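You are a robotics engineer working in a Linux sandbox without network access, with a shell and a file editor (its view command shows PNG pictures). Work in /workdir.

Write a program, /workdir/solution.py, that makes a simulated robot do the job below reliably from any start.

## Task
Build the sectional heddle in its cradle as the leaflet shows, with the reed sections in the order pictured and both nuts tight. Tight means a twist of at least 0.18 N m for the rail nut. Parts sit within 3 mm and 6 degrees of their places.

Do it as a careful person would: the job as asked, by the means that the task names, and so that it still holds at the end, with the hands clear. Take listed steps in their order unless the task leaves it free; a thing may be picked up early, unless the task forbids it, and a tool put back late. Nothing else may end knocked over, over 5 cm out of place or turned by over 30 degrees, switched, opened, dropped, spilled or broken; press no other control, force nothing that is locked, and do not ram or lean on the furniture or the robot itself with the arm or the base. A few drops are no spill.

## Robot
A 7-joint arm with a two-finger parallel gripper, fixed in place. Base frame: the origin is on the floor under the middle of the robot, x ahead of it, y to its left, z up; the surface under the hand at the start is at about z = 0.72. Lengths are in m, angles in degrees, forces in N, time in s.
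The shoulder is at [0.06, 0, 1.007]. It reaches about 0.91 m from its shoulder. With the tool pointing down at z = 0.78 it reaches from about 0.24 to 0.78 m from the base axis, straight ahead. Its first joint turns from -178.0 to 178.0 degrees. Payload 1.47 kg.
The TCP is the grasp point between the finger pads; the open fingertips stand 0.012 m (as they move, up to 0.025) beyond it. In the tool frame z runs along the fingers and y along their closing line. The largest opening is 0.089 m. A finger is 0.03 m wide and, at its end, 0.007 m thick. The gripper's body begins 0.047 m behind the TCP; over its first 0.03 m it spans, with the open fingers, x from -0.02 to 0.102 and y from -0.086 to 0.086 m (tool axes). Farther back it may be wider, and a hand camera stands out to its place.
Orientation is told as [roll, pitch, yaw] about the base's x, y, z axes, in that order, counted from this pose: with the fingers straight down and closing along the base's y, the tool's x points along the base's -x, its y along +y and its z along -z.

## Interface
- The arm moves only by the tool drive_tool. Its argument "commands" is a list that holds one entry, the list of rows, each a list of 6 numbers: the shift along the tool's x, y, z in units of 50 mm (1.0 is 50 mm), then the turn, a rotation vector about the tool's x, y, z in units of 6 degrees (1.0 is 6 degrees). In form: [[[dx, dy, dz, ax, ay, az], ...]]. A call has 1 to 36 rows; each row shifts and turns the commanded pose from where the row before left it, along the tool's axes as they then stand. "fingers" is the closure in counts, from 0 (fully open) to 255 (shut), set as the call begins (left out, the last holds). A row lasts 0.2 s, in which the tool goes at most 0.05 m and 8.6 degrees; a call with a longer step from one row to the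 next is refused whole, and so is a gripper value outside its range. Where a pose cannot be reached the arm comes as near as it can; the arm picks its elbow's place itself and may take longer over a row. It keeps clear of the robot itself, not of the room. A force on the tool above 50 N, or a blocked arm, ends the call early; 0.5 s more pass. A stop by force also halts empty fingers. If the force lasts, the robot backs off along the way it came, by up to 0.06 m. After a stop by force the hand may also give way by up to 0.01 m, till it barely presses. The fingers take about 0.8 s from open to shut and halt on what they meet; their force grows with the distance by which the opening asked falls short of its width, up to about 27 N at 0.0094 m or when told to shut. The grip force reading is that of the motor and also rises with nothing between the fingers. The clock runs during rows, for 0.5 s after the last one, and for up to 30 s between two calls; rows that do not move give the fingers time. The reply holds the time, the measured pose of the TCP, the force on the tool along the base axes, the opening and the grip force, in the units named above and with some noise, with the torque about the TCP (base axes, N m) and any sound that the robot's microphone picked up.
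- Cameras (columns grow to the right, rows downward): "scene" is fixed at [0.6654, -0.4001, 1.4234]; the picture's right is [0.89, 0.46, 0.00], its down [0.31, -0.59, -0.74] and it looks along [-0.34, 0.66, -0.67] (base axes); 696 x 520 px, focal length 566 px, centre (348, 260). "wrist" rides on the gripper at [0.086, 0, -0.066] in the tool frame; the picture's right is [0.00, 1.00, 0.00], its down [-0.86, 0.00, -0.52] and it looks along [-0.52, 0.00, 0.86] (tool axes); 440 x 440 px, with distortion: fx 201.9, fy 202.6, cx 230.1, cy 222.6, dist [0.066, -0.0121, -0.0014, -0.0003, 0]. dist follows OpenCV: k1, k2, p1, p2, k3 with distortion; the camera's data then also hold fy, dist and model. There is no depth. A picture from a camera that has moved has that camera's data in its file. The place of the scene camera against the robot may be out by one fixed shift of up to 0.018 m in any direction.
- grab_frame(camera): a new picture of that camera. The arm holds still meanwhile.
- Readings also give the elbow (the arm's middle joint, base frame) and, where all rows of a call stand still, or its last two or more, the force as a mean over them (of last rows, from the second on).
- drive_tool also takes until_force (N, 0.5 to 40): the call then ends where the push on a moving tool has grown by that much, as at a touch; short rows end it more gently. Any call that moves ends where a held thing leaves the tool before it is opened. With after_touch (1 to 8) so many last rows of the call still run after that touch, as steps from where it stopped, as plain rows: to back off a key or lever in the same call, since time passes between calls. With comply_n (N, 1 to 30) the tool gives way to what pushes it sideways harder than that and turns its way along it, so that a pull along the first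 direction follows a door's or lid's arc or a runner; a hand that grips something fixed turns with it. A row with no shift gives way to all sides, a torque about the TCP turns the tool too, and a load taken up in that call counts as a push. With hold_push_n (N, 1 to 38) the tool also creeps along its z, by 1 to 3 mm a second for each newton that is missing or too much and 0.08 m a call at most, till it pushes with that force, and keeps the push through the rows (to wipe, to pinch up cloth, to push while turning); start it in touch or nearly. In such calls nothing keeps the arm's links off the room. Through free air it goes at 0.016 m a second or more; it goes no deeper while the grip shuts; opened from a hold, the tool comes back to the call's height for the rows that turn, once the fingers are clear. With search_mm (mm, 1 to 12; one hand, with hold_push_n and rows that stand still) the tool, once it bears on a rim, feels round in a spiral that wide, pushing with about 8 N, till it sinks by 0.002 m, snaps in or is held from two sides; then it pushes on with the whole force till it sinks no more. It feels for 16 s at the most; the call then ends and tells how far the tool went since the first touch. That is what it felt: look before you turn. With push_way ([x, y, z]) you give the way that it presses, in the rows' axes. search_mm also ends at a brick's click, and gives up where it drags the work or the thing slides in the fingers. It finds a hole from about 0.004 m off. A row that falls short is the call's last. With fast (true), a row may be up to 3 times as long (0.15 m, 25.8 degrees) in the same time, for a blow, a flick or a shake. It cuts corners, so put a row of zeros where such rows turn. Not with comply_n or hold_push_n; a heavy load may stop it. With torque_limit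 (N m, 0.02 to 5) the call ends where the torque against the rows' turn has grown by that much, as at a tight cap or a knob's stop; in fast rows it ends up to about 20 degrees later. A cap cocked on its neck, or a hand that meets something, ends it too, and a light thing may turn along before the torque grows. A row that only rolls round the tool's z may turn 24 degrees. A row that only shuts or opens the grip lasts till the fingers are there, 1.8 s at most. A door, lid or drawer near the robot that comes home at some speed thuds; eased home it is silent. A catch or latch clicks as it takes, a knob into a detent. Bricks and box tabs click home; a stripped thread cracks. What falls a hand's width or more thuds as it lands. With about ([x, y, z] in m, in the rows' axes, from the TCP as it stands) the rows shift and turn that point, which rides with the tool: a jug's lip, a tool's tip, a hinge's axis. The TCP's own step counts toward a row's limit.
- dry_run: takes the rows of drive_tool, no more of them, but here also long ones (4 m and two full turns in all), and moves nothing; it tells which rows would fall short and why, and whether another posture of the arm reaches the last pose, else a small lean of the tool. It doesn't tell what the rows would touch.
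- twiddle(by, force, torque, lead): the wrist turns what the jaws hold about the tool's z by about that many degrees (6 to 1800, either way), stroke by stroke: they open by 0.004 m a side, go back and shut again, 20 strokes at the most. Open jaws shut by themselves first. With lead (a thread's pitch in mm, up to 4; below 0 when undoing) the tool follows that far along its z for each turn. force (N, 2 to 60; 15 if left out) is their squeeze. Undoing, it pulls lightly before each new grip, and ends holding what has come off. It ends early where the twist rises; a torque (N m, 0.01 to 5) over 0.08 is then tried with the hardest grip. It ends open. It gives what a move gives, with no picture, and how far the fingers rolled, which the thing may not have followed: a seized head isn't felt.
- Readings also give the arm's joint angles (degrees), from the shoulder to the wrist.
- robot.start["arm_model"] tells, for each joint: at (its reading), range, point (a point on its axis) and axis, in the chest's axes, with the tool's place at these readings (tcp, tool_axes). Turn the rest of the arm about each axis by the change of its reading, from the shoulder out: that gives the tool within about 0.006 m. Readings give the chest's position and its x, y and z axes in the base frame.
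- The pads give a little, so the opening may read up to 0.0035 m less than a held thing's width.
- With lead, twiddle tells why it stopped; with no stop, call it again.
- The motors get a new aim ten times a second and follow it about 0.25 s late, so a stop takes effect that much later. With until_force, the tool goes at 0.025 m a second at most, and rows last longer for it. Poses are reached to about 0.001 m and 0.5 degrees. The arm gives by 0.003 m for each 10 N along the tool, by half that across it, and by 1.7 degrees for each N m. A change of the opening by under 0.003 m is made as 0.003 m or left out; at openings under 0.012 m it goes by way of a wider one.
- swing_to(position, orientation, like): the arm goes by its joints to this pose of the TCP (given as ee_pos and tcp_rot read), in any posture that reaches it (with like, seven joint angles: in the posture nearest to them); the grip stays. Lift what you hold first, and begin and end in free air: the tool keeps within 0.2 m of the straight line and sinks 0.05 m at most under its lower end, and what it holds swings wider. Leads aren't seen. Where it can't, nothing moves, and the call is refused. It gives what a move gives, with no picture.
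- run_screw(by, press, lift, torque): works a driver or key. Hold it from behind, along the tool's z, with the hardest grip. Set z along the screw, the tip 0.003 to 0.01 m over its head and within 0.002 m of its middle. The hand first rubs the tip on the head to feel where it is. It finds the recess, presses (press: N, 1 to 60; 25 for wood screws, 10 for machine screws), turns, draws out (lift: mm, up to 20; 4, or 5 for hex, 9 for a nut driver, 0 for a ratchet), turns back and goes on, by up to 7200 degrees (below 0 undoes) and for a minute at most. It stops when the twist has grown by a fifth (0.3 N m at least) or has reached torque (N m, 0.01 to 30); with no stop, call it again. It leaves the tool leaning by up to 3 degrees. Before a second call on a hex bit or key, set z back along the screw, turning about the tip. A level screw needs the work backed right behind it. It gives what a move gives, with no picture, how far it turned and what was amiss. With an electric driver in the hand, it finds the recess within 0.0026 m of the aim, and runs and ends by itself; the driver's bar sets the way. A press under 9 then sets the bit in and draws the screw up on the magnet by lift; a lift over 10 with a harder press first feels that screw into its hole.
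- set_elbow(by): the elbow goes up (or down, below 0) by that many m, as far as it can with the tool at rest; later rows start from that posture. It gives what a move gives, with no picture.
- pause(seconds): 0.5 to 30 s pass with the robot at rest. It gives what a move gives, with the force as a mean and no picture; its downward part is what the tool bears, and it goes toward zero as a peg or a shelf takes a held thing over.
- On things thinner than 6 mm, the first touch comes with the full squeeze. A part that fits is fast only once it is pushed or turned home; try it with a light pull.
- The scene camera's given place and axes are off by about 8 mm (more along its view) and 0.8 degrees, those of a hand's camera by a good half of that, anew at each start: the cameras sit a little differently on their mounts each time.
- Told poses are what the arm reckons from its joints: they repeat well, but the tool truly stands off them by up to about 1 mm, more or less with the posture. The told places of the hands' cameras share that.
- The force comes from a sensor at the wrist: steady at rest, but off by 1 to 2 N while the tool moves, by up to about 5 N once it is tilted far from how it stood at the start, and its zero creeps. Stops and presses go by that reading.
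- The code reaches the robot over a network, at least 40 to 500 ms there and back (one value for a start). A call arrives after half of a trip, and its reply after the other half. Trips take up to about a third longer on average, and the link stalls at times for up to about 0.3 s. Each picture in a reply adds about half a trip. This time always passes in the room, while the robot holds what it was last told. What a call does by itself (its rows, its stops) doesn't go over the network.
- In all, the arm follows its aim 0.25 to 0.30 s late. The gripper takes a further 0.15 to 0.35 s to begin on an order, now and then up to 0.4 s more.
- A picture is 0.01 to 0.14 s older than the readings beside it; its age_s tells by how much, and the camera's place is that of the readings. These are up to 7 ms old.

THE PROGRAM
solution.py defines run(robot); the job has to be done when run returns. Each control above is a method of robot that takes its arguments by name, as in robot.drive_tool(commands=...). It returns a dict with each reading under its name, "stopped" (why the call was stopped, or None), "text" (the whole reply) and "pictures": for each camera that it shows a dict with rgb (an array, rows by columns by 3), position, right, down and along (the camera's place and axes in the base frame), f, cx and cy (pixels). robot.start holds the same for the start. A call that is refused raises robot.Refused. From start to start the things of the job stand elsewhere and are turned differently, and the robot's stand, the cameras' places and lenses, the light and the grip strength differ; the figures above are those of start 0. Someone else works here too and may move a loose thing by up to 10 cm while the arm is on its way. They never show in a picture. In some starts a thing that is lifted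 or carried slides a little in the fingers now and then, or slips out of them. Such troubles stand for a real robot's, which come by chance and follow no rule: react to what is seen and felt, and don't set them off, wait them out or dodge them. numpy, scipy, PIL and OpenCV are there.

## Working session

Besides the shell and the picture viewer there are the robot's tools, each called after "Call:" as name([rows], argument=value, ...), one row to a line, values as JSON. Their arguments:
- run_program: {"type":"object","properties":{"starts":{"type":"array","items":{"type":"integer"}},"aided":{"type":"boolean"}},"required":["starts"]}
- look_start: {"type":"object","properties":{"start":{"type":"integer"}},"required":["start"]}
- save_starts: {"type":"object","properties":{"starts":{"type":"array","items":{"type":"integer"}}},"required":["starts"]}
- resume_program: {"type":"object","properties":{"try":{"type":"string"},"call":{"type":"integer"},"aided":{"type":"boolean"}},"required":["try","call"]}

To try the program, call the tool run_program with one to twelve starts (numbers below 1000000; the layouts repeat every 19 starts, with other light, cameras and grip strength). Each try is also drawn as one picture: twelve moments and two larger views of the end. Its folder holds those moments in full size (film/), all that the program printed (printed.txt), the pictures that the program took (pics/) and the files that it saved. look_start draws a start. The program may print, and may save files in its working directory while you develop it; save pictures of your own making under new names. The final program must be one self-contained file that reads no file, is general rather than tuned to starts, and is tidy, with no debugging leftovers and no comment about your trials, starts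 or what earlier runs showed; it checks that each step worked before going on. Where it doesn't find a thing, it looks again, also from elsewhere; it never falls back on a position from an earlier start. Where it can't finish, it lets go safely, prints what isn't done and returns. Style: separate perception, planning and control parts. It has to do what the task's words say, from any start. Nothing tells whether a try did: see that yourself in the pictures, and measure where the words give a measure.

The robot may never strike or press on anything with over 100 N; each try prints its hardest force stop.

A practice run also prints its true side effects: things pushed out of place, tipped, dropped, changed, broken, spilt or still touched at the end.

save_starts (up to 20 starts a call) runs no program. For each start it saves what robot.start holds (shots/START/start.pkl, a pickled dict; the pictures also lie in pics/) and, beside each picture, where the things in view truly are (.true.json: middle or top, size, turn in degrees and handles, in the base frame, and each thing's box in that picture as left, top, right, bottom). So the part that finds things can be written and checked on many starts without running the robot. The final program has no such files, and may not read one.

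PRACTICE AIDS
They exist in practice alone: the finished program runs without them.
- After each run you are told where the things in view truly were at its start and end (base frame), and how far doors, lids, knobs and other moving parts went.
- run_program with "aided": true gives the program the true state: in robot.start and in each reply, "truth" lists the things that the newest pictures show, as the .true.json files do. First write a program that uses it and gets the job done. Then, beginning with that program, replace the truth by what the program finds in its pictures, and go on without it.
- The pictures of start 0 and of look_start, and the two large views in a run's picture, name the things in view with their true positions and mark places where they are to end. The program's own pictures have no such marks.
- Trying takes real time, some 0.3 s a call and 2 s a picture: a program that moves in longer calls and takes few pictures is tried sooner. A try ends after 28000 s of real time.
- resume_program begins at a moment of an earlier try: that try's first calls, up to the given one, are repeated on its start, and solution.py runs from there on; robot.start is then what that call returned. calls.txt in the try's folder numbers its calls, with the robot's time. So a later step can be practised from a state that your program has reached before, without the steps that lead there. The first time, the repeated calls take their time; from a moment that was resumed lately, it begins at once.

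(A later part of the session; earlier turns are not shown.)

```bash
cd /workdir; ls; ls src dev; wc -l src/*.py; cat src/a_head.py src/b_models.py
```

```text
dev
pics
runs
shots
solution.py
src
start0
v
dev:
_all.py
ba0.py
base0.py
build.py
dims.py
leaf.py
lib.py
mont.py
rect0.py
show.sh
t_cradle.py
t_det.py
t_hand.py
t_leaf.py
t_mot.py
t_off.py
t_reach.py
t_reed.py
x_rec.py
x_survey.py

src:
a_head.py
b_models.py
c_vision.py
d_scene.py
e_plan.py
f_control.py
g_job.py
  125 src/a_head.py
  221 src/b_models.py
  305 src/c_vision.py
  156 src/d_scene.py
  200 src/e_plan.py
  108 src/f_control.py
  174 src/g_job.py
 1289 total
"""Builds the sectional heddle in its cradle, following the leaflet.

The file has five parts: geometry, part models, perception, planning and control; the job itself
comes last. Lengths are in metres and poses are 4 x 4 matrices in the robot's base frame.
"""
import functools
import itertools

import cv2
import numpy as np
from scipy import fft
from scipy.optimize import least_squares
from scipy.spatial import ConvexHull, cKDTree
from scipy.spatial.transform import Rotation

MM = 0.001
DEG = np.pi / 180
inv = np.linalg.inv
norm = np.linalg.norm


# ======================================================================================
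# Geometry
# ======================================================================================

def frame(axes=None, origin=(0, 0, 0)):
    pose = np.eye(4)
    if axes is not None:
        pose[:3, :3] = axes
    pose[:3, 3] = origin
    return pose


def shift(x=0.0, y=0.0, z=0.0):
    return frame(origin=(x, y, z))


def turn(axis, angle):
    return frame(Rotation.from_euler(axis, angle).as_matrix())


def twist(vector):
    """The pose for a shift and a rotation vector."""
    return frame(Rotation.from_rotvec(vector[3:]).as_matrix(), vector[:3])


def untwist(pose):
    return np.r_[pose[:3, 3], Rotation.from_matrix(pose[:3, :3]).as_rotvec()]


def moved(pose, points):
    return np.asarray(points) @ pose[:3, :3].T + pose[:3, 3]


def unit(vectors):
    return vectors / np.maximum(norm(vectors, axis=-1, keepdims=True), 1e-12)


def wrap(angle):
    return (angle + np.pi) % (2 * np.pi) - np.pi


def heading(pose):
    return np.arctan2(pose[1, 0], pose[0, 0])


def lean(pose):
    return np.arccos(np.clip(pose[2, 2], -1, 1))


def upright(x, y, z, yaw=0.0):
    return shift(x, y, z) @ turn("z", yaw)


def levelled(pose):
    return upright(*pose[:3, 3], heading(pose))


def distance(a, b):
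    return norm(a[:3, 3] - b[:3, 3])


class Solid:
    """A convex body, given by its corners."""

    def __init__(self, corners):
        self.corners = np.array(corners, float)
        self.planes = np.unique(ConvexHull(self.corners).equations.round(7), axis=0)
        self.middle = self.corners.mean(0)
        self.radius = norm(self.corners - self.middle, axis=1).max()

    def clearance(self, points):
        return (points @ self.planes[:, :3].T + self.planes[:, 3]).max(1)

    def hides(self, points, eye, margin):
        """Which of the points the body, grown by the margin, hides from the eye."""
        start = points @ self.planes[:, :3].T + self.planes[:, 3] - margin
        slope = (eye - points) @ self.planes[:, :3].T
        crossing = -start / np.where(np.abs(slope) < 1e-12, 1e-12, slope)
        enter = np.where(slope < 0, crossing, 0).max(1)
        leave = np.where(slope >= 0, crossing, 1).min(1)
        return np.maximum(enter, 0) < np.minimum(leave, 1)

    def skin(self, spacing=5 * MM):
        """Points along all lines between the corners."""
        lines = [np.linspace(a, b, int(norm(b - a) / spacing) + 2)
                 for a, b in itertools.combinations(self.corners, 2)]
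        return np.vstack(lines)

    def cloud(self, spacing=5 * MM):
        """Points all over the body's surface."""
        ranges = [np.linspace(a, b, int((b - a) / spacing) + 2) for a, b in zip(self.corners.min(0), self.corners.max(0))]
        grid = np.stack(np.meshgrid(*ranges), -1).reshape(-1, 3)
        depth = self.clearance(grid)
        return np.vstack([grid[(depth < 1e-6) & (depth > -spacing)], self.skin(spacing)])


def block(xs, ys, zs):
    return list(itertools.product(xs, ys, zs))


def span(half, middle=0.0):
    return middle - half, middle + half


# ======================================================================================
# Part models (origin under the middle of the part, x along it, z up)
# ======================================================================================

class Shape:
    """The edges that a camera sees of a part, and the solids that it consists of."""

    def __init__(self, spacing, is_round=False):
        self.spacing, self.is_round = spacing, is_round
        self.points, self.tangents = np.zeros((0, 3)), np.zeros((0, 3))
        self.edge_ids, self.telling, self.faint = np.zeros(0, int), np.zeros(0, bool), np.zeros(0, bool)
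        self.rods, self.solids = [], []

    def _add(self, points, tangents, telling, faint=False):
        self.faint = np.r_[self.faint, np.full(len(points), faint)]
        self.edge_ids = np.r_[self.edge_ids, np.full(len(points), len(self.points))]
        self.points = np.vstack([self.points, points])
        self.tangents = np.vstack([self.tangents, np.broadcast_to(tangents, points.shape)])
        self.telling = np.r_[self.telling, np.full(len(points), telling)]

    def line(self, a, b, telling=False, faint=False):
        """A search goes by the telling edges, which are level. Faint ones only show against other things."""
        a, b = np.array(a, float), np.array(b, float)
        count = max(4, int(norm(b - a) / self.spacing))
        inset = min(0.25, 1.5 * MM / norm(b - a))
        self._add(a + np.linspace(inset, 1 - inset, count)[:, None] * (b - a), unit(b - a), telling, faint)

    def outline(self, corners, z, telling=False):
        for a, b in zip(corners, corners[1:] + corners[:1]):
            self.line((*a, z), (*b, z), telling)

    def rectangle(self, xs, ys, z, telling=False):
        self.outline([(xs[0], ys[0]), (xs[1], ys[0]), (xs[1], ys[1]), (xs[0], ys[1])], z, telling)

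    def ring(self, x, radius, z, telling=False):
        angles = np.linspace(0, 2 * np.pi, max(16, int(2 * np.pi * radius / self.spacing)), False)
        cos, sin = np.cos(angles), np.sin(angles)
        self._add(np.c_[x + radius * cos, radius * sin, z + 0 * cos], np.c_[-sin, cos, 0 * cos], telling)

    def box(self, xs, ys, zs, telling=False):
        self.rectangle(xs, ys, zs[0])
        self.rectangle(xs, ys, zs[1], telling)
        for x, y in itertools.product(xs, ys):
            self.line((x, y, zs[0]), (x, y, zs[1]))
        self.solids.append(Solid(block(xs, ys, zs)))

    def rod(self, x, radius, zs):
        self.rods.append((np.array([x, 0, zs[0]]), np.array([x, 0, zs[1]]), radius))
        angles = np.arange(12) * np.pi / 6
        self.solids.append(Solid([(x + radius * np.cos(a), radius * np.sin(a), z) for a in angles for z in zs]))

    def edges_from(self, eye):
        """Points, tangents and edge numbers, with the outlines that the rods have from the eye."""
        shown = ~self.faint
        for point, index in zip(self.points[self.faint], np.flatnonzero(self.faint)):
            behind = point + np.outer([0.3 * MM, 0.1], unit(point - eye))
            shown[index] = not any(solid.hides(behind[:1], behind[1], 0)[0] for solid in self.solids)
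        points, tangents, ids = [self.points[shown]], [self.tangents[shown]], [self.edge_ids[shown]]
        for a, b, radius in self.rods:
            axis = unit(b - a)
            out = eye - a - (eye - a) @ axis * axis
            if norm(out) < 2 * radius:
                continue
            cos = radius / norm(out)
            spine = a + np.linspace(0.08, 0.92, max(3, int(norm(b - a) / self.spacing)))[:, None] * (b - a)
            for side in (-1, 1):
                points.append(spine + radius * (cos * unit(out) + side * np.sqrt(1 - cos ** 2) * np.cross(axis, unit(out))))
                tangents.append(np.broadcast_to(axis, spine.shape))
                ids.append(np.full(len(spine), -len(ids)))
        return np.vstack(points), np.vstack(tangents), np.concatenate(ids)

    def cloud(self):
        return np.vstack([solid.cloud() for solid in self.solids])


CRADLE_FLOOR, CRADLE_WALL = 8 * MM, 13 * MM
RAIL_LENGTH, RAIL_WIDTH, STUDDED_HEIGHT, GROOVED_HEIGHT = 340 * MM, 26 * MM, 26 * MM, 22 * MM
STUD_X, STUD_TOP = 154 * MM, 139 * MM
POCKET_XS = (np.arange(6) - 2.5) * 46 * MM
REED_WIDTH, REED_THICKNESS, REED_HEIGHT, TENON = 44 * MM, 8 * MM, 104 * MM, 15 * MM
POST_RADIUS, POST_HEIGHT = 9 * MM, 78 * MM
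NUT_RADIUS, NUT_HEIGHT, NUT_BOSS = 13 * MM, 12 * MM, 3 * MM
RACK_HEIGHT, SLOT_FLOOR = 18 * MM, 3 * MM
SLOT_YS = (np.arange(4) - 1.5) * 75 * MM
LEAFLET_LEAN = 30 * DEG


def cradle_shape():
    shape = Shape(4 * MM)
    shape.box(span(182 * MM), span(35 * MM), (0, CRADLE_FLOOR), telling=True)
    zs = CRADLE_FLOOR, CRADLE_FLOOR + CRADLE_WALL
    tip, inner, outer, gap, side = np.array([141, 170.5, 180.6, 13.5, 23.7]) * MM
    for s in (-1, 1):
        corners = [(s * tip, gap), (s * inner, gap), (s * inner, -gap), (s * tip, -gap),
                   (s * tip, -side), (s * outer, -side), (s * outer, side), (s * tip, side)]
        shape.outline(corners, zs[0])
        shape.outline(corners, zs[1], telling=True)
        shape.solids += [Solid(block((s * inner, s * outer), span(side), zs)),
                         Solid(block((s * tip, s * outer), (gap, side), zs)),
                         Solid(block((s * tip, s * outer), (-gap, -side), zs))]
    return shape


def studded_rail_shape():
    shape, chamfer = Shape(4 * MM), 4 * MM
    shape.box(span(RAIL_LENGTH / 2), span(RAIL_WIDTH / 2), (chamfer, STUDDED_HEIGHT), telling=True)
    shape.solids.append(Solid(block(span(RAIL_LENGTH / 2 - chamfer), span(RAIL_WIDTH / 2 - chamfer), (0, chamfer))))
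    for x in span(STUD_X):
        shape.rod(x, 2.9 * MM, (STUDDED_HEIGHT, STUD_TOP))
    for x in POCKET_XS:
        shape.rectangle(span(18.35 * MM, x), span(4.3 * MM), STUDDED_HEIGHT, telling=True)
    return shape


def grooved_rail_shape():
    shape = Shape(4 * MM)
    shape.box(span(RAIL_LENGTH / 2), span(RAIL_WIDTH / 2), (0, GROOVED_HEIGHT), telling=True)
    for x in span(STUD_X):
        shape.ring(x, 3.4 * MM, GROOVED_HEIGHT, telling=True)
    return shape


def reed_shape():
    shape = Shape(2.5 * MM)
    xs, ys, ridge, tenon = span(REED_WIDTH / 2), span(REED_THICKNESS / 2), span(1.5 * MM), span(18 * MM)
    bar_top, head, bevel, chamfer = np.array([23, 85, 100, 2]) * MM
    for side, end in itertools.product((0, 1), (-1, 1)):
        shape.line((tenon[side], 4 * MM * end, chamfer), (tenon[side], 4 * MM * end, TENON))
        shape.line((xs[side], 4 * MM * end, TENON), (xs[side], 4 * MM * end, bar_top))
        shape.line((21 * MM * end, ys[side] / 2, bar_top), (21 * MM * end, ys[side] / 2, head))
        shape.line((xs[side], 4 * MM * end, head), (xs[side], 4 * MM * end, bevel))
        shape.line((xs[side], 2.2 * MM * end, head), (xs[side], 4 * MM * end, head))
    for side in (0, 1):
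        shape.line((xs[side], ys[0], TENON), (xs[side], ys[1], TENON), faint=True)
        shape.line((tenon[side], ys[0], chamfer), (tenon[side], ys[1], chamfer), faint=True)
        shape.line((xs[0], ys[side], head), (xs[1], ys[side], head))
    shape.rectangle(xs, ys, bar_top)
    shape.rectangle(xs, ys, bevel, telling=True)
    shape.rectangle(xs, ridge, REED_HEIGHT, telling=True)
    shape.solids = [Solid(block(tenon, ys, (chamfer, TENON)) + block(span(16.5 * MM), span(2.5 * MM), [0])),
                    Solid(block(xs, ys, (TENON, bar_top))),
                    Solid(block(span(21 * MM), span(2 * MM), (bar_top, head))),
                    Solid(block(xs, ys, (head, bevel)) + block(xs, ridge, [REED_HEIGHT]))]
    return shape


def round_shape(radius, bottom, top, face, bore):
    shape = Shape(2 * MM, is_round=True)
    shape.rod(0, radius, (bottom, top))
    shape.ring(0, radius, bottom)
    shape.ring(0, face, top, telling=True)
    shape.ring(0, bore, top, telling=True)
    return shape


def rack_shape():
    shape = Shape(5 * MM)
    shape.box(span(30 * MM), span(132.5 * MM), (0, RACK_HEIGHT), telling=True)
    return shape


def leaflet_shape():
    """The sheet, leaning back toward +y."""
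    shape, rise = Shape(5 * MM), np.array([0, np.sin(LEAFLET_LEAN), np.cos(LEAFLET_LEAN)])
    for low in np.arange(0, 0.31, 0.01):
        shape.solids.append(Solid([s * rise + (x, y, 0) for s in (low, low + 0.01)
                                   for x in span(0.225) for y in (-3 * MM, 5 * MM)]))
    return shape


CRADLE, STUDDED_RAIL, GROOVED_RAIL = cradle_shape(), studded_rail_shape(), grooved_rail_shape()
REED, RACK, LEAFLET = reed_shape(), rack_shape(), leaflet_shape()
POST = round_shape(8.6 * MM, 0, POST_HEIGHT, 8.2 * MM, 3.2 * MM)
NUT = round_shape(12.7 * MM, NUT_BOSS, NUT_HEIGHT, 12.5 * MM, 2.8 * MM)
PEG = round_shape(3 * MM, 0, 24 * MM, 3 * MM, 1 * MM)

FINGER_WIDTH, FULL_OPENING = 30 * MM, 89 * MM
TOOL_DOWN = frame(np.diag([-1.0, 1.0, -1.0]))
CAMERA_ON_TOOL = shift(0.0865, 0, -0.066) @ turn("y", -31.17 * DEG) @ turn("z", 90 * DEG)
HAND_BODY = [
    Solid(block(span(20 * MM), span(50 * MM), [-47 * MM]) + block(span(38 * MM), span(52 * MM), [-150 * MM])),
    Solid(block((-60 * MM, -30 * MM), span(18 * MM), (-122 * MM, -80 * MM))),
    Solid(block((-115 * MM, 115 * MM), span(60 * MM), (-290 * MM, -190 * MM))),
]
HAND_CAMERA = Solid(block((70 * MM, 112 * MM), span(15 * MM), (-100 * MM, -55 * MM)))


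def fingertip(gap):
    """How far the fingertips stand beyond the TCP at this opening."""
    return np.sqrt((53 * MM) ** 2 - (gap / 2 - 10 * MM) ** 2) - 27.5 * MM


def finger_solids(gap):
    tip, half, solids = fingertip(gap), gap / 2, []
    knuckle = 53 * MM + 0.39 * gap
    for s in (-1, 1):
        solids.append(Solid(block(span(FINGER_WIDTH / 2), (s * half, s * (half + 7 * MM)), (tip - 42 * MM, tip))))
        solids.append(Solid(block(span(10 * MM), (s * half, s * (half + 14 * MM)), (tip - 50 * MM, tip - 8 * MM))))
        solids.append(Solid(block(span(15 * MM), (s * half, s * (half + 16 * MM)), [tip - 36 * MM])
                            + block(span(15 * MM), [s * half / 2], [-50 * MM])
                            + block(span(8 * MM), [s * knuckle], (-36 * MM - 0.25 * gap, -75 * MM))))
    return solids


@functools.lru_cache(maxsize=None)
def hand_cloud(gap):
    return np.vstack([solid.cloud() for solid in finger_solids(gap) + [HAND_CAMERA]]
                     + [solid.cloud(8 * MM) for solid in HAND_BODY])


class Part:
    """A thing and its pose: in the base frame, or in the tool frame while it is held."""

    def __init__(self, name, shape, pose):
        self.name, self.shape, self.pose, self.held = name, shape, pose, False

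    def pose_in(self, view):
        return view.tool @ self.pose if self.held else self.pose
```

```bash
cd /workdir; cat src/c_vision.py
```

```text
# ======================================================================================
# Perception: pictures, edge search and edge fit
# ======================================================================================

class Camera:
    """Holds how a camera truly sits, relative to its told pose."""

    def __init__(self, on_hand):
        self.on_hand, self.error = on_hand, np.eye(4)


class View:
    """One picture, with the poses of its camera and of the hand."""

    def __init__(self, picture, camera, gap, tool=None):
        self.rgb, self.camera = np.asarray(picture["rgb"], np.uint8), camera
        axes = np.array([picture["right"], picture["down"], picture["along"]]).T
        self.told = frame(Rotation.from_matrix(axes).as_matrix(), picture["position"])
        self.tool = self.told @ inv(CAMERA_ON_TOOL) if camera.on_hand else tool
        self.focal = np.array([picture["f"], picture.get("fy", picture["f"])])
        self.centre = np.array([picture["cx"], picture["cy"]]) - 0.5
        self.lens = np.array(picture.get("dist", np.zeros(5)), float)
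        self.size = np.array(self.rgb.shape[1::-1])
        self.hand = finger_solids(gap) + (HAND_BODY[:1] if camera.on_hand else HAND_BODY + [HAND_CAMERA])
        lab = cv2.cvtColor(self.rgb.astype(np.float32) / 255, cv2.COLOR_RGB2Lab)
        self.lab = cv2.GaussianBlur(lab, (0, 0), 0.6)

    @property
    def pose(self):
        return self.told @ self.camera.error

    def pixels(self, points):
        """Where points given in the camera's own frame fall in the picture."""
        flat = np.clip(points[..., :2] / np.maximum(points[..., 2:], 1e-4), -1.45, 1.45)
        x, y = flat[..., 0], flat[..., 1]
        k1, k2, p1, p2, k3 = self.lens.tolist()
        r2 = x * x + y * y
        gain = 1 + r2 * (k1 + r2 * (k2 + r2 * k3))
        bent = np.stack([x * gain + 2 * p1 * x * y + p2 * (r2 + 2 * x * x),
                         y * gain + 2 * p2 * x * y + p1 * (r2 + 2 * y * y)], -1)
        return bent * self.focal + self.centre

    def project(self, points):
        return self.pixels(moved(inv(self.pose), points))

    def rays(self, pixels):
        matrix = np.array([[self.focal[0], 0, self.centre[0]], [0, self.focal[1], self.centre[1]], [0, 0, 1]])
        flat = cv2.undistortPointsIter(np.array(pixels, float)[:, None], matrix, self.lens, None, None, (3, 20, 1e-9))
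        return unit(np.c_[flat[:, 0], np.ones(len(flat))])

    def inside(self, pixels, border=4):
        return ((pixels >= border) & (pixels <= self.size - 1 - border)).all(-1)

    def open_area(self):
        """A picture that is 1 where the hand does not block the view."""
        mask = np.ones(self.rgb.shape[:2], np.uint8)
        for solid in self.hand:
            points = moved(inv(self.pose) @ self.tool, solid.skin(15 * MM))
            points = points[points[:, 2] > 5 * MM]
            if len(points) > 2:
                cv2.fillConvexPoly(mask, cv2.convexHull(self.pixels(points).round().astype(np.int32)), 0)
        return cv2.erode(mask, np.ones((9, 9), np.uint8))

    def hidden(self, points, parts, own=None):
        """Which of the points (base frame) lie behind the hand or one of the parts."""
        bodies = [(self.tool, self.hand, 0.7 * MM)]
        bodies += [(part.pose_in(self), part.shape.solids, -0.1 * MM if part is own else 0.5 * MM) for part in parts]
        hidden = np.zeros(len(points), bool)
        for pose, solids, margin in bodies:
            local, eye = moved(inv(pose), points), moved(inv(pose), self.pose[:3, 3])
            sight = unit(local - eye)
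            for solid in solids:
                reach = solid.middle - eye
                near = ~hidden & (reach @ reach - (sight @ reach) ** 2 < (solid.radius + 2 * MM) ** 2)
                if near.any():
                    hidden[near] = solid.hides(local[near], eye, margin)
        return hidden


def sample(image, pixels):
    pixels = np.asarray(pixels, np.float32)
    return cv2.remap(image, pixels[..., 0], pixels[..., 1], cv2.INTER_LINEAR, borderMode=cv2.BORDER_REPLICATE)


def edge_field(lab, floor):
    """Edge strength (0 to 1) as the size of a complex number whose angle is twice that of the edge's normal."""
    slope = cv2.Sobel(lab, cv2.CV_32F, 1, 0, scale=1 / 8) + 1j * cv2.Sobel(lab, cv2.CV_32F, 0, 1, scale=1 / 8)
    return (slope ** 2).sum(2) / ((np.abs(slope) ** 2).sum(2) + floor ** 2)


def balanced(tangents, weights):
    """Weights that add up to 1 and keep a part's long edges from drowning out its short ones."""
    ways = np.abs(tangents).argmax(1)
    weights = weights / np.sqrt(np.bincount(ways, weights)[ways] + 5)
    return weights / weights.sum()


class TableMap:
    """Edges that several views agree on, in level planes over a stretch of the table."""

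    def __init__(self, views, origin, half_size, cell=2 * MM):
        self.views, self.origin, self.cell = views, origin, cell
        self.low = -np.array(half_size)
        self.xs, self.ys = np.meshgrid(*[np.arange(-half, half, cell) for half in half_size])
        self.padded = [fft.next_fast_len(n + int(0.2 / cell)) for n in self.xs.shape]
        self.masks, self.spectra = [view.open_area() for view in views], {}

    def _spectrum(self, z):
        if z not in self.spectra:
            total, weights = 0, 0.5 if len(self.views) > 1 else 1e-3
            points = np.dstack([self.xs, self.ys, np.full(self.xs.shape, z)])
            for view, mask in zip(self.views, self.masks):
                pixels = view.pixels(moved(inv(view.pose) @ self.origin, points))
                du, dv = np.gradient(pixels, axis=1), np.gradient(pixels, axis=0)
                detail = np.abs(du[..., 0] * dv[..., 1] - du[..., 1] * dv[..., 0]) / np.maximum(
                    np.maximum(norm(du, axis=2), norm(dv, axis=2)), 1e-6)
                weight = np.minimum(detail / self.cell * 2 * MM, 1.2) ** 2 * view.inside(pixels) * sample(mask, pixels)
                total, weights = total + weight * edge_field(sample(view.lab, pixels), 2.5), weights + weight
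            self.spectra[z] = fft.fft2((total / weights).astype(np.complex64), self.padded)
        return self.spectra[z]

    def search(self, shape, base=0.0, count=6):
        """The likeliest poses of a part that stands at this height over the table, the best first."""
        points, tangents = shape.points[shape.telling], shape.tangents[shape.telling]
        spots = (points[:, 0] + 1j * points[:, 1]) / self.cell
        normals = -(tangents[:, 0] + 1j * tangents[:, 1]) ** 2 * balanced(tangents, np.ones(len(points)))
        levels = (points[:, 2] + base).round(4)
        yaws = [0.0] if shape.is_round else np.linspace(0, np.pi, int(np.pi * np.abs(spots).max() / 1.2), False)
        best, best_yaw = np.full(self.xs.shape, -1.0), np.zeros(self.xs.shape)
        for yaw in yaws:
            spin, product = np.exp(1j * yaw), 0
            for z in np.unique(levels):
                at, pattern = spots[levels == z] * spin, np.zeros(self.padded, np.complex64)
                np.add.at(pattern, (at.imag.round().astype(int), at.real.round().astype(int)),
                          normals[levels == z] * spin ** 2)
                product = product + self._spectrum(z) * np.conj(fft.fft2(pattern))
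            score = fft.ifft2(product).real[:best.shape[0], :best.shape[1]]
            best_yaw[score > best] = yaw
            best = np.maximum(best, score)
        found = []
        for _ in range(count):
            i = np.unravel_index(best.argmax(), best.shape)
            found.append(self.origin @ upright(self.xs[i], self.ys[i], base, best_yaw[i]))
            best[np.hypot(self.xs - self.xs[i], self.ys - self.ys[i]) < 15 * MM] = -1
        return found


class Outline:
    """The edge points of one part that one view should show."""

    def __init__(self, part, view, parts):
        self.part, self.view = part, view
        pose = part.pose_in(view)
        self.points, self.tangents, self.ids = part.shape.edges_from(moved(inv(pose), view.pose[:3, 3]))
        pixels, normals, gain = self.drawn()
        keep = view.inside(pixels) & (gain * part.shape.spacing > 0.5)
        keep[keep] = ~view.hidden(moved(pose, self.points[keep]), {part, *parts}, part)
        self.points, self.tangents, self.ids = self.points[keep], self.tangents[keep], self.ids[keep]
        pixels, normals = pixels[keep], normals[keep]
        self.weights = np.minimum(gain[keep] * part.shape.spacing / 3, 1)
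        if len(pixels):
            i, j = cKDTree(pixels).query_pairs(5, output_type="ndarray").T
            apart = np.abs(((pixels[i] - pixels[j]) * normals[i]).sum(1))
            crowded = ((self.ids[i] != self.ids[j]) & (apart > 0.4) & (apart < 2.2)
                       & (np.abs((normals[i] * normals[j]).sum(1)) > 0.9))
            self.weights[np.unique(np.r_[i[crowded], j[crowded]])] *= 0.25

    def in_camera(self):
        return inv(self.view.pose) @ self.part.pose_in(self.view)

    def drawn(self):
        """Pixels, normals and pixels per metre along the edge."""
        pose = self.in_camera()
        pixels = self.view.pixels(moved(pose, self.points))
        along = (self.view.pixels(moved(pose, self.points + 1e-4 * self.tangents)) - pixels) / 1e-4
        return pixels, unit(along) @ [[0, 1], [-1, 0]], norm(along, axis=1)

    def measure(self, reach):
        """For each point: how many pixels off the nearest good edge lies, and its contrast (0 for none)."""
        pixels, normals, _ = self.drawn()
        steps = np.arange(-np.ceil(4 * reach + 3), np.ceil(4 * reach + 3) + 1) / 2
        across = pixels[:, None] + steps[None, :, None] * normals[:, None]
        along = (normals @ [[0, -1], [1, 0]])[:, None]
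        before, middle, after = (sample(self.view.lab, across + k * along) for k in (-1, 0, 1))
        profile = (before + middle + after) / 3
        slope = norm(profile[:, 2:] - profile[:, :-2], axis=2)
        askew = norm(after - before, axis=2)[:, 2:-2] / 2
        left, peak, right = slope[:, :-2], slope[:, 1:-1], slope[:, 2:]
        offsets = steps[2:-2] + 0.25 * (right - left) / np.maximum(2 * peak - left - right, 1e-6)
        real = (peak > left) & (peak >= right) & (peak > 1.2) & (askew < 0.7 * peak)
        merit = real * peak / (peak + 6) * np.exp(-0.5 * np.minimum((offsets / reach) ** 2, 50))
        pick = np.arange(len(pixels)), merit.argmax(1)
        return np.where(real[pick], offsets[pick], 0), peak[pick] * real[pick]

    def slopes(self):
        """How the points move along their normals with the part's pose, and with the camera's."""
        pose = self.in_camera()
        points = moved(pose, self.points)
        pixels, normals, _ = self.drawn()
        by_camera = np.stack([((self.view.pixels(points + step) - pixels) * normals).sum(1)
                              for step in np.eye(3) * 1e-5], 1) / 1e-5
        by_part = by_camera @ pose[:3, :3]
        return np.c_[by_part, np.cross(self.points, by_part)], -np.c_[by_camera, np.cross(points, by_camera)]


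def outlines(part, views, parts):
    return [outline for outline in (Outline(part, view, parts) for view in views) if len(outline.points) > 3]


def support(part, views, parts):
    """The share of a part's outline that the pictures bear out; 0 if too little of it is in sight."""
    seen = outlines(part, views, parts)
    if sum(outline.weights.sum() for outline in seen) < 10:
        return 0.0
    offsets, contrast = np.hstack([outline.measure(1.0) for outline in seen])
    weights = balanced(np.vstack([o.tangents for o in seen]), np.concatenate([o.weights for o in seen]))
    return weights @ ((np.abs(offsets) < 1.0) & (contrast > 2))


def fit(leeway, views, parts, reaches=(3, 2, 1.5, 1, 1, 0.8), also=()):
    """Moves parts and cameras till the outlines lie on the pictures' edges.

    leeway maps each part or camera that may move to the spread allowed in its six freedoms; the parts
    in also are matched but stay put. Returns the spread that is left for each."""
    free = list(leeway)
    slot = {thing: slice(6 * k, 6 * k + 6) for k, thing in enumerate(free)}
    stiffness = np.concatenate([1 / np.square(leeway[thing]) for thing in free])
    travelled = np.zeros(6 * len(free))
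    for number, reach in enumerate(reaches):
        if number % 3 == 0:
            seen = [o for part in [*free, *also] if isinstance(part, Part) for o in outlines(part, views, parts)]
        normal, pull = np.diag(stiffness), -stiffness * travelled
        for outline in seen:
            offsets, contrast = outline.measure(reach)
            weights = outline.weights * contrast / (contrast + 4) / (1 + (offsets / (0.5 * reach)) ** 2) ** 2 / 0.5 ** 2
            slopes = np.zeros((len(offsets), len(travelled)))
            for thing, slope in zip((outline.part, outline.view.camera), outline.slopes()):
                if thing in slot:
                    slopes[:, slot[thing]] = slope
            normal += slopes.T @ (weights[:, None] * slopes)
            pull += slopes.T @ (weights * offsets)
        step = np.linalg.solve(normal, pull)
        travelled += step
        for thing in free:
            if isinstance(thing, Part):
                thing.pose = thing.pose @ twist(step[slot[thing]])
            else:
                thing.error = thing.error @ twist(step[slot[thing]])
    spread = np.sqrt(np.diag(inv(normal)))
    return {thing: spread[slot[thing]] for thing in free}


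def spreads(x, y, z, roll, pitch, yaw):
    """Six spreads from millimetres and degrees."""
    return np.array([x * MM, y * MM, z * MM, roll * DEG, pitch * DEG, yaw * DEG])


CAMERA_LEEWAY = spreads(10, 10, 20, 1, 1, 1)


def match_features(views):
    """For pairs of views: the two views and the rays, in each camera's frame, to features that both show."""
    sift, matcher, features = cv2.SIFT_create(contrastThreshold=0.02), cv2.BFMatcher(), []
    for view in views:
        keys, codes = sift.detectAndCompute(cv2.cvtColor(view.rgb, cv2.COLOR_RGB2GRAY),
                                            cv2.erode(view.open_area(), np.ones((31, 31), np.uint8)))
        if len(keys) > 10:
            features.append((view, view.rays(np.array([key.pt for key in keys]) - 0.25), codes))
    matches = []
    for (a, rays_a, codes_a), (b, rays_b, codes_b) in itertools.combinations(features, 2):
        good = [m for m, rival in matcher.knnMatch(codes_a, codes_b, k=2) if m.distance < 0.75 * rival.distance]
        if good and distance(a.told, b.told) > 30 * MM:
            matches.append((a, b, rays_a[[m.queryIdx for m in good]], rays_b[[m.trainIdx for m in good]]))
    return matches


def calibrate(camera, matches):
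    """Finds how the hand's camera sits from how features move between views."""
    def misses(vector):
        error, rows = twist(vector), [vector / CAMERA_LEEWAY * 0.3]
        for a, b, rays_a, rays_b in matches:
            motion = inv(a.told @ error) @ b.told @ error
            turned, base = rays_b @ motion[:3, :3].T, unit(motion[:3, 3])
            plane_a, plane_b = np.cross(base, rays_a), np.cross(base, turned)
            rows.append(a.focal[0] * (plane_a * turned).sum(1) / np.sqrt((plane_a ** 2 + plane_b ** 2).sum(1)))
        return np.concatenate(rows)

    vector = np.zeros(6)
    for scale in (3, 1, 0.4):
        vector = least_squares(misses, vector, loss="cauchy", f_scale=scale, x_scale=0.01).x
    camera.error = twist(vector)


def triangulate(matches):
    """The places (base frame) of the matched features whose rays meet."""
    points = [np.zeros((0, 3))]
    for a, b, rays_a, rays_b in matches:
        rays_a, rays_b = rays_a @ a.pose[:3, :3].T, rays_b @ b.pose[:3, :3].T
        base, normals = (b.pose - a.pose)[:3, 3], np.cross(rays_a, rays_b)
        ranges = (np.cross(base, rays_b) * normals).sum(1) / np.maximum((normals ** 2).sum(1), 1e-9)
        good = (norm(normals, axis=1) > 0.12) & (np.abs(unit(normals) @ base) < 1.5 * MM) & (ranges > 0)
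        points.append((a.pose[:3, 3] + ranges[:, None] * rays_a)[good])
    return np.vstack(points)
```

```bash
cd /workdir; cat src/d_scene.py
```

```text
# ======================================================================================
# Perception: finding and following the things on the table
# ======================================================================================

TABLE_HEIGHT = 0.72
ON_TABLE = spreads(3, 3, 0.7, 0.1, 0.1, 3)
NEARLY_KNOWN = spreads(1, 1, 0.3, 0.05, 0.05, 0.4)
IN_FINGERS = spreads(1, 0.7, 0.05, 0.4, 1, 0.15)
SLIDING = spreads(3, 0.7, 3, 0.4, 3, 0.15)
BORNE_OUT = 0.45


def colours_at(views, points, parts=(), own=None):
    """The Lab colours of these points (base frame) in all views that show them."""
    colours = [np.zeros((0, 3))]
    for view in views:
        pixels = view.project(points)
        colours.append(sample(view.lab, pixels[None])[0][view.inside(pixels) & ~view.hidden(points, parts, own)])
    return np.vstack(colours)


def reed_colour(reed, views, parts):
    """Goes by the most vivid samples of head and foot, as glare and shade both wash colours out."""
    xs, ys = np.linspace(-16, 16, 7) * MM, span(REED_THICKNESS / 2)
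    spots = block(xs, ys, np.array([19.5, 90, 95]) * MM) + block(span(REED_WIDTH / 2), [0], np.array([89, 92, 95]) * MM)
    colours = colours_at(views, moved(reed.pose, spots + block(xs, [0], [REED_HEIGHT])), [reed, *parts], reed)
    if len(colours) < 6:
        return None
    vividness = norm(colours[:, 1:] - (3, 10), axis=1)
    reed.lab = np.median(colours[vividness >= np.quantile(vividness, 0.6)], axis=0)  # DEV
    light, red, yellow = np.median(colours[vividness >= np.quantile(vividness, 0.6)], axis=0)
    if yellow < -8:
        return "blue"
    if yellow - red > 23:
        return "yellow"
    return "red" if red > 0.42 * light else "white"


def looks_like_cradle(pose, views):
    """The cradle is a slate-blue strip with wood on both sides."""
    xs = np.linspace(-0.12, 0.12, 25)
    strips = [colours_at(views, moved(pose, np.c_[xs, y + 0 * xs, 0 * xs]))[:, 2] for y in (0, 0.047, -0.047)]
    if min(map(len, strips)) < 4:
        return False
    middle, left, right = map(np.median, strips)
    return middle < 10 and min(left, right) > middle + 8


def facing_robot(pose):
    """The pose or its half turn, whichever has its y axis away from the robot."""
    return pose if pose[:2, 1] @ pose[:2, 3] > 0 else pose @ turn("z", np.pi)


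def spot_cradle(views):
    """The cradle's rough pose, or None."""
    table = TableMap(views, shift(0.2, 0, TABLE_HEIGHT), (0.65, 0.85), cell=3 * MM)
    for pose in table.search(CRADLE, count=25):
        if looks_like_cradle(pose, views):
            return facing_robot(pose)
    return None


def overlaps(part, other):
    top = moved(inv(other.pose) @ part.pose, part.shape.points[part.shape.telling])
    return any((solid.clearance(top) < 0.9 * MM).mean() > 0.05 for solid in other.shape.solids)


class Bench:
    """What is known of the things on the table."""

    def __init__(self, origin):
        self.origin, self.parts = origin, []

    def named(self, name):
        return [part for part in self.parts if part.name == name]

    def others(self, part):
        return [other for other in self.parts if other is not part]

    def slots(self):
        return [rack.pose @ shift(0, y, SLOT_FLOOR) for rack in self.named("rack") for y in SLOT_YS]

    def detect(self, name, shape, poses, views, wanted, known):
        """Those of the proposed poses at which the views truly show such a part, as parts, the surest first."""
        trials, found = [Part(name, shape, pose) for pose in poses], []
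        trials = [part for part in trials if not any(overlaps(part, other) for other in known)]
        for part in trials:
            fit({part: ON_TABLE}, views, known, reaches=(2.5, 1.5, 1))
        for share, part in sorted(((support(part, views, known), part) for part in trials), key=lambda pair: -pair[0]):
            if share < BORNE_OUT or len(found) == wanted or any(overlaps(part, other) for other in known + found):
                continue
            colour = reed_colour(part, views, known) if shape is REED else None
            if colour and name in ("reed", f"{colour} reed"):
                part.name = f"{colour} reed"
            elif shape is REED:
                continue
            found.append(part)
        return found

    def take_stock(self, views):
        """Calibrates the hand's camera and finds all things in the survey's views."""
        camera, matches = views[0].camera, match_features(views)
        calibrate(camera, matches)
        table, self.parts = TableMap(views, self.origin, (0.58, 0.32)), []
        for name, shape, wanted in (("cradle", CRADLE, 1), ("studded rail", STUDDED_RAIL, 1),
                                    ("grooved rail", GROOVED_RAIL, 1)):
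            self.parts += self.detect(name, shape, table.search(shape), views, wanted, self.parts)
        self.refine(views)
        table = TableMap(views, self.origin, (0.58, 0.32))
        self.parts += self.detect("reed", REED, table.search(REED, SLOT_FLOOR, 20), views, 8, self.parts)
        for name, shape in (("rack", RACK), ("post", POST), ("nut", NUT)):
            self.parts += self.detect(name, shape, table.search(shape, count=16), views, 2, self.parts)
        self.refine(views)
        self.parts += self.detect("reed", REED, self.slots(), views, 8, self.parts)
        self.refine(views)
        for cradle in self.named("cradle"):
            self.origin = cradle.pose = facing_robot(cradle.pose)
            self.place_leaflet(triangulate(matches))

    def refine(self, views):
        leeway = {part: ON_TABLE for part in self.parts}
        fit({**leeway, views[0].camera: CAMERA_LEEWAY / 3}, views, self.parts)

    def place_leaflet(self, points):
        """The leaflet leans behind the cradle; its print tells how far behind."""
        x, y, z = moved(inv(self.origin), points).T
        feet = (y - z * np.tan(LEAFLET_LEAN))[(np.abs(x) < 0.3) & (z > 15 * MM)]
        feet = feet[(feet > 0.06) & (feet < 0.3)]
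        if len(feet):
            foot = feet[(np.abs(feet[:, None] - feet) < 4 * MM).sum(1).argmax()]
            self.parts.append(Part("leaflet", LEAFLET, self.origin @ shift(y=np.median(feet[np.abs(feet - foot) < 5 * MM]))))

    def confirm(self, part, views, leeway=ON_TABLE, least=BORNE_OUT):
        """Tells whether the part is about where it is thought to be, and if so updates its pose."""
        trial, others = Part(part.name, part.shape, part.pose), self.others(part)
        trial.held = part.held
        fit({trial: leeway}, views, others)
        share = support(trial, views, others)
        print("   confirm", part.name, round(share, 2), untwist(inv(part.pose) @ trial.pose) / spreads(1, 1, 1, 1, 1, 1))  # DEV
        if share >= least:
            part.pose = trial.pose
        return share >= least

    def refind(self, part, views, reach):
        """Looks for a standing part within reach of its last place, and updates its pose."""
        size = reach + norm(part.shape.points[:, :2], axis=1).max()
        table = TableMap(views, upright(*part.pose[:2, 3], self.origin[2, 3]), (size, size))
        poses = [part.pose]
        for base in (SLOT_FLOOR, 0.0) if part.shape is REED else (0.0,):
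            poses += table.search(part.shape, base, 20 if part.shape is REED else 6)
        for found in self.detect(part.name, part.shape, poses, views, 1, self.others(part)):
            part.pose = found.pose
            return True
        return False
```

```bash
cd /workdir; cat src/e_plan.py
```

```text
# ======================================================================================
# Planning
# ======================================================================================

class Kinematics:
    """The arm's joints, for telling which poses it reaches with its elbow up."""

    def __init__(self, start):
        model = start["arm_model"]
        chest = frame(np.array(start["chest axes"]).T, start["chest position"])
        self.zero, self.limits = np.array(model["at"]) * DEG, np.array(model["range"]) * DEG
        self.points = moved(chest, model["point"])
        self.axes = unit(np.array(model["axis"]) @ chest[:3, :3].T)
        self.tool = chest @ frame(Rotation.from_matrix(np.array(model["tool_axes"]).T).as_matrix(), model["tcp"])
        self.shoulder = self.points[0]

    def forward(self, joints):
        pose, axes, points = np.eye(4), [], []
        for axis, point, angle in zip(self.axes, self.points, joints - self.zero):
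            axes.append(pose[:3, :3] @ axis)
            points.append(moved(pose, point))
            spin = cv2.Rodrigues(axis * angle)[0]
            pose = pose @ frame(spin, point - spin @ point)
        pose = pose @ self.tool
        return pose, np.c_[np.cross(axes, pose[:3, 3] - np.array(points)), axes].T

    def solve(self, pose):
        """Joint angles for the pose, or None if it is out of reach."""
        out = pose[:2, 3] - self.shoulder[:2]
        bearing = np.arctan2(out[1], out[0])
        joints = np.array([bearing, 20 * DEG, 0, 100 * DEG, 0, 60 * DEG, wrap(bearing - heading(pose))])
        used = [0, 1, 3, 4, 5, 6]
        for _ in range(30):
            now, jacobian = self.forward(joints)
            miss = np.r_[pose[:3, 3] - now[:3, 3], cv2.Rodrigues(pose[:3, :3] @ now[:3, :3].T)[0].ravel()]
            if norm(miss) < 5e-4:
                return wrap(joints)
            jacobian = jacobian[:, used]
            step = np.linalg.solve(jacobian.T @ jacobian + 1e-4 * np.eye(6), jacobian.T @ miss)
            joints[used] += step / max(1, np.abs(step).max() / 0.4)
        return None

    def reaches(self, pose, least_bend=40 * DEG):
        joints = self.solve(pose)
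        return (joints is not None and joints[3] > least_bend
                and (np.minimum(joints - self.limits[:, 0], self.limits[:, 1] - joints) > 15 * DEG).all())

    def drawn_in(self, pose):
        """The pose, shifted toward the robot as far as is needed to reach it."""
        inward = unit(self.shoulder[:2] - pose[:2, 3])
        for step in np.arange(0, 0.25, 0.01):
            nearer = shift(*(inward * step)) @ pose
            joints = self.solve(nearer)
            if joints is not None and joints[3] > 38 * DEG:
                return nearer
        return pose


def hand_pose(place, yaw=0.0, tilt=0.0):
    """The tool pointing down at a place. At yaw 0 its camera is on the place's -x side; a tilt raises the camera."""
    return place @ turn("z", yaw) @ TOOL_DOWN @ turn("y", tilt)


def survey_poses(cradle):
    """Views along the table from both ends, varied enough to calibrate the hand's camera."""
    stations = [(-0.31, -0.04, 0.20, 0, 15), (-0.17, 0.02, 0.18, 0, -18), (-0.06, 0.06, 0.23, 0, 22),
                (0.06, 0.06, 0.23, 0, 22), (0.05, -0.09, 0.18, 0, 15), (0.22, 0.0, 0.19, 0, 0),
                (0.26, -0.04, 0.21, -90, 0), (0.31, -0.04, 0.20, 180, 15), (0.17, 0.02, 0.18, 180, -18),
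                (-0.02, -0.08, 0.18, 180, 20), (-0.22, 0.0, 0.19, 180, 0), (-0.22, -0.04, 0.21, -90, 0)]
    return [hand_pose(cradle @ shift(x, y, z), yaw * DEG, tilt * DEG) for x, y, z, yaw, tilt in stations]


def poses_along(start, end, spin, shares):
    """Poses at these shares of the straight way; spin is the turn about the vertical."""
    rest = untwist(inv(turn("z", spin) @ start) @ end)[3:]
    return [frame((turn("z", share * spin) @ start @ twist(np.r_[0, 0, 0, share * rest]))[:3, :3],
                  start[:3, 3] + share * (end[:3, 3] - start[:3, 3])) for share in shares]


def row_shares(start, end, spin, step):
    """The share of the way that is done after each row, eased at both ends."""
    rest = untwist(inv(turn("z", spin) @ start) @ end)[3:]
    length = max(distance(start, end) / step, (abs(spin) + norm(rest)) / (8 * DEG))
    speeds = np.r_[0.25, 0.6, np.ones(int(np.ceil(length)) - 1), 0.6, 0.25] if length > 0.5 else np.ones(1)
    return np.cumsum(speeds) / speeds.sum()


def line(start, end, step, spin=0.0):
    return poses_along(start, end, spin, row_shares(start, end, spin, step))


class Terrain:
    """How high the things stand over each spot of the table."""

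    CELL, HALF = 2 * MM, np.array([0.7, 0.45])

    def __init__(self, origin, parts):
        self.table, self.to_table = origin[2, 3], inv(levelled(origin))
        self.heights, self.grown = np.zeros((2 * self.HALF[::-1] / self.CELL).astype(int), np.float32), {}
        bodies = [moved(part.pose, solid.corners) for part in parts for solid in part.shape.solids]
        for corners in sorted(bodies, key=lambda corners: corners[:, 2].max()):
            cv2.fillConvexPoly(self.heights, cv2.convexHull(self.cells(corners)), corners[:, 2].max())

    def cells(self, points):
        cells = ((moved(self.to_table, points)[:, :2] + self.HALF) / self.CELL).round()
        return np.clip(cells, 0, np.array(self.heights.shape[::-1]) - 1).astype(np.int32)

    def overlap(self, points, margin):
        """How far the points have to rise to keep the margin from all things."""
        if margin not in self.grown:
            size = 2 * round(margin / self.CELL) + 1
            self.grown[margin] = cv2.dilate(self.heights, cv2.getStructuringElement(cv2.MORPH_ELLIPSE, (size, size)))
        columns, rows = self.cells(points).T
        return (self.grown[margin][rows, columns] + margin - points[:, 2]).max()

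    def room(self, points):
        """The margin that the points keep, in coarse steps."""
        for margin in np.array([14, 8, 4, 2]) * MM:
            if self.overlap(points, margin) < 0:
                return margin
        return 0.0

    def route(self, start, end, spin, cloud, step):
        """Rows that rise from the start, cross over all things and finish at or above the end."""
        shares = np.r_[0, row_shares(start, end, spin, step)]
        fine = np.interp(np.arange(3 * len(shares) - 2) / 3, np.arange(len(shares)), shares)
        needs = []
        for pose in poses_along(start, end, spin, fine):
            points = moved(pose, cloud)
            needs.append(pose[2, 3] + max(0, self.overlap(points, 14 * MM), self.table + 20 * MM - points[:, 2].min()))
        rows = np.arange(len(shares))
        needs = (np.array(needs) - np.maximum(np.abs(rows[:, None] - np.arange(len(fine)) / 3) - 0.7, 0) * step).max(1)
        heights = np.minimum(np.maximum.accumulate(needs), np.maximum.accumulate(needs[::-1])[::-1])
        poses = [shift(z=z - pose[2, 3]) @ pose for z, pose in zip(heights, poses_along(start, end, spin, shares))]
        return line(start, poses[0], step) + poses[1:]


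class Grip:
    """A way to hold a part: the tool's pose in the part's frame, and how much the choice is disliked."""

    def __init__(self, pads, depth, width, yaw, tilt, cost=0.0):
        self.tool = hand_pose(shift(*pads), yaw, tilt) @ shift(z=depth - fingertip(width))
        self.width, self.opening, self.tilt = width, round(width + 14 * MM, 3), tilt
        self.cost = cost + abs(tilt) / (5 * DEG) + (tilt < 0)


def grips_for(shape):
    ends, around = (0, np.pi), np.arange(24) * 15 * DEG
    tilts = np.array([0, 8, 14, 20, 26, 32, -10, -20]) * DEG
    if shape is REED:
        return [Grip((0, 0, 93 * MM), 9 * MM, REED_THICKNESS, yaw, tilt) for yaw in ends for tilt in tilts]
    if shape is STUDDED_RAIL:
        return [Grip((x, 0, 16 * MM), 10 * MM, RAIL_WIDTH, yaw, 0, abs(x) / (20 * MM))
                for yaw in ends for x in np.array([0, -20, 20, -40, 40, -60, 60]) * MM]
    if shape is GROOVED_RAIL:
        return [Grip((-np.cos(yaw) * x, 0, 12 * MM), 8 * MM, RAIL_WIDTH, yaw, 0, cost)
                for yaw in ends for x, cost in ((62 * MM, 0), (80 * MM, 2), (30 * MM, 4), (0, 4))]
    if shape is POST:
        return [Grip((0, 0, 64 * MM), 12 * MM, 2 * POST_RADIUS, yaw, tilt) for yaw in around for tilt in tilts]
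    return [Grip((0, 0, 7.5 * MM + 15 * MM * np.sin(abs(tilt))), 5.5 * MM, 2 * NUT_RADIUS, yaw, tilt)
            for yaw in around for tilt in tilts[:3]]


class Planner:
    """Chooses grips that are clear of all things and within reach, both where a part is and where it goes."""

    def __init__(self, kinematics, bench):
        self.kinematics, self.bench = kinematics, bench

    def terrain(self, without=None, extra=()):
        parts = [part for part in self.bench.others(without) if not part.held]
        return Terrain(self.bench.origin, [*parts, *extra])

    def within_reach(self, pose, rise):
        return self.kinematics.reaches(pose) and self.kinematics.reaches(shift(z=rise) @ pose, 30 * DEG)

    def choose(self, part, seats, hand, rise, straight=False, extra=()):
        """The best grip and the number of the seat that goes with it, or None.

        seats are (pose, cost) pairs; rise is how far over its seat the part has to be brought."""
        terrain, options = self.terrain(part, extra), []
        for grip in grips_for(part.shape):
            tool = part.pose @ grip.tool
            room = terrain.room(moved(tool, hand_cloud(grip.opening)))
            if room and not (straight and grip.tilt):
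                cost = grip.cost + 12 * MM / room + abs(wrap(heading(tool) - heading(hand))) / np.pi
                options.append((cost, grip, tool))
        best = None
        for cost, grip, tool in sorted(options, key=lambda option: option[0]):
            if (best and cost >= best[0]) or not self.within_reach(tool, 45 * MM):
                continue
            for number, (seat, dislike) in enumerate(seats(grip)):
                there = seat @ grip.tool
                total = cost + dislike + abs(wrap(heading(there) - heading(tool))) / np.pi
                if ((not best or total < best[0]) and terrain.room(moved(there, hand_cloud(grip.opening)))
                        and self.within_reach(there, rise)):
                    best = total, grip, seat
        return best and best[1:]
```

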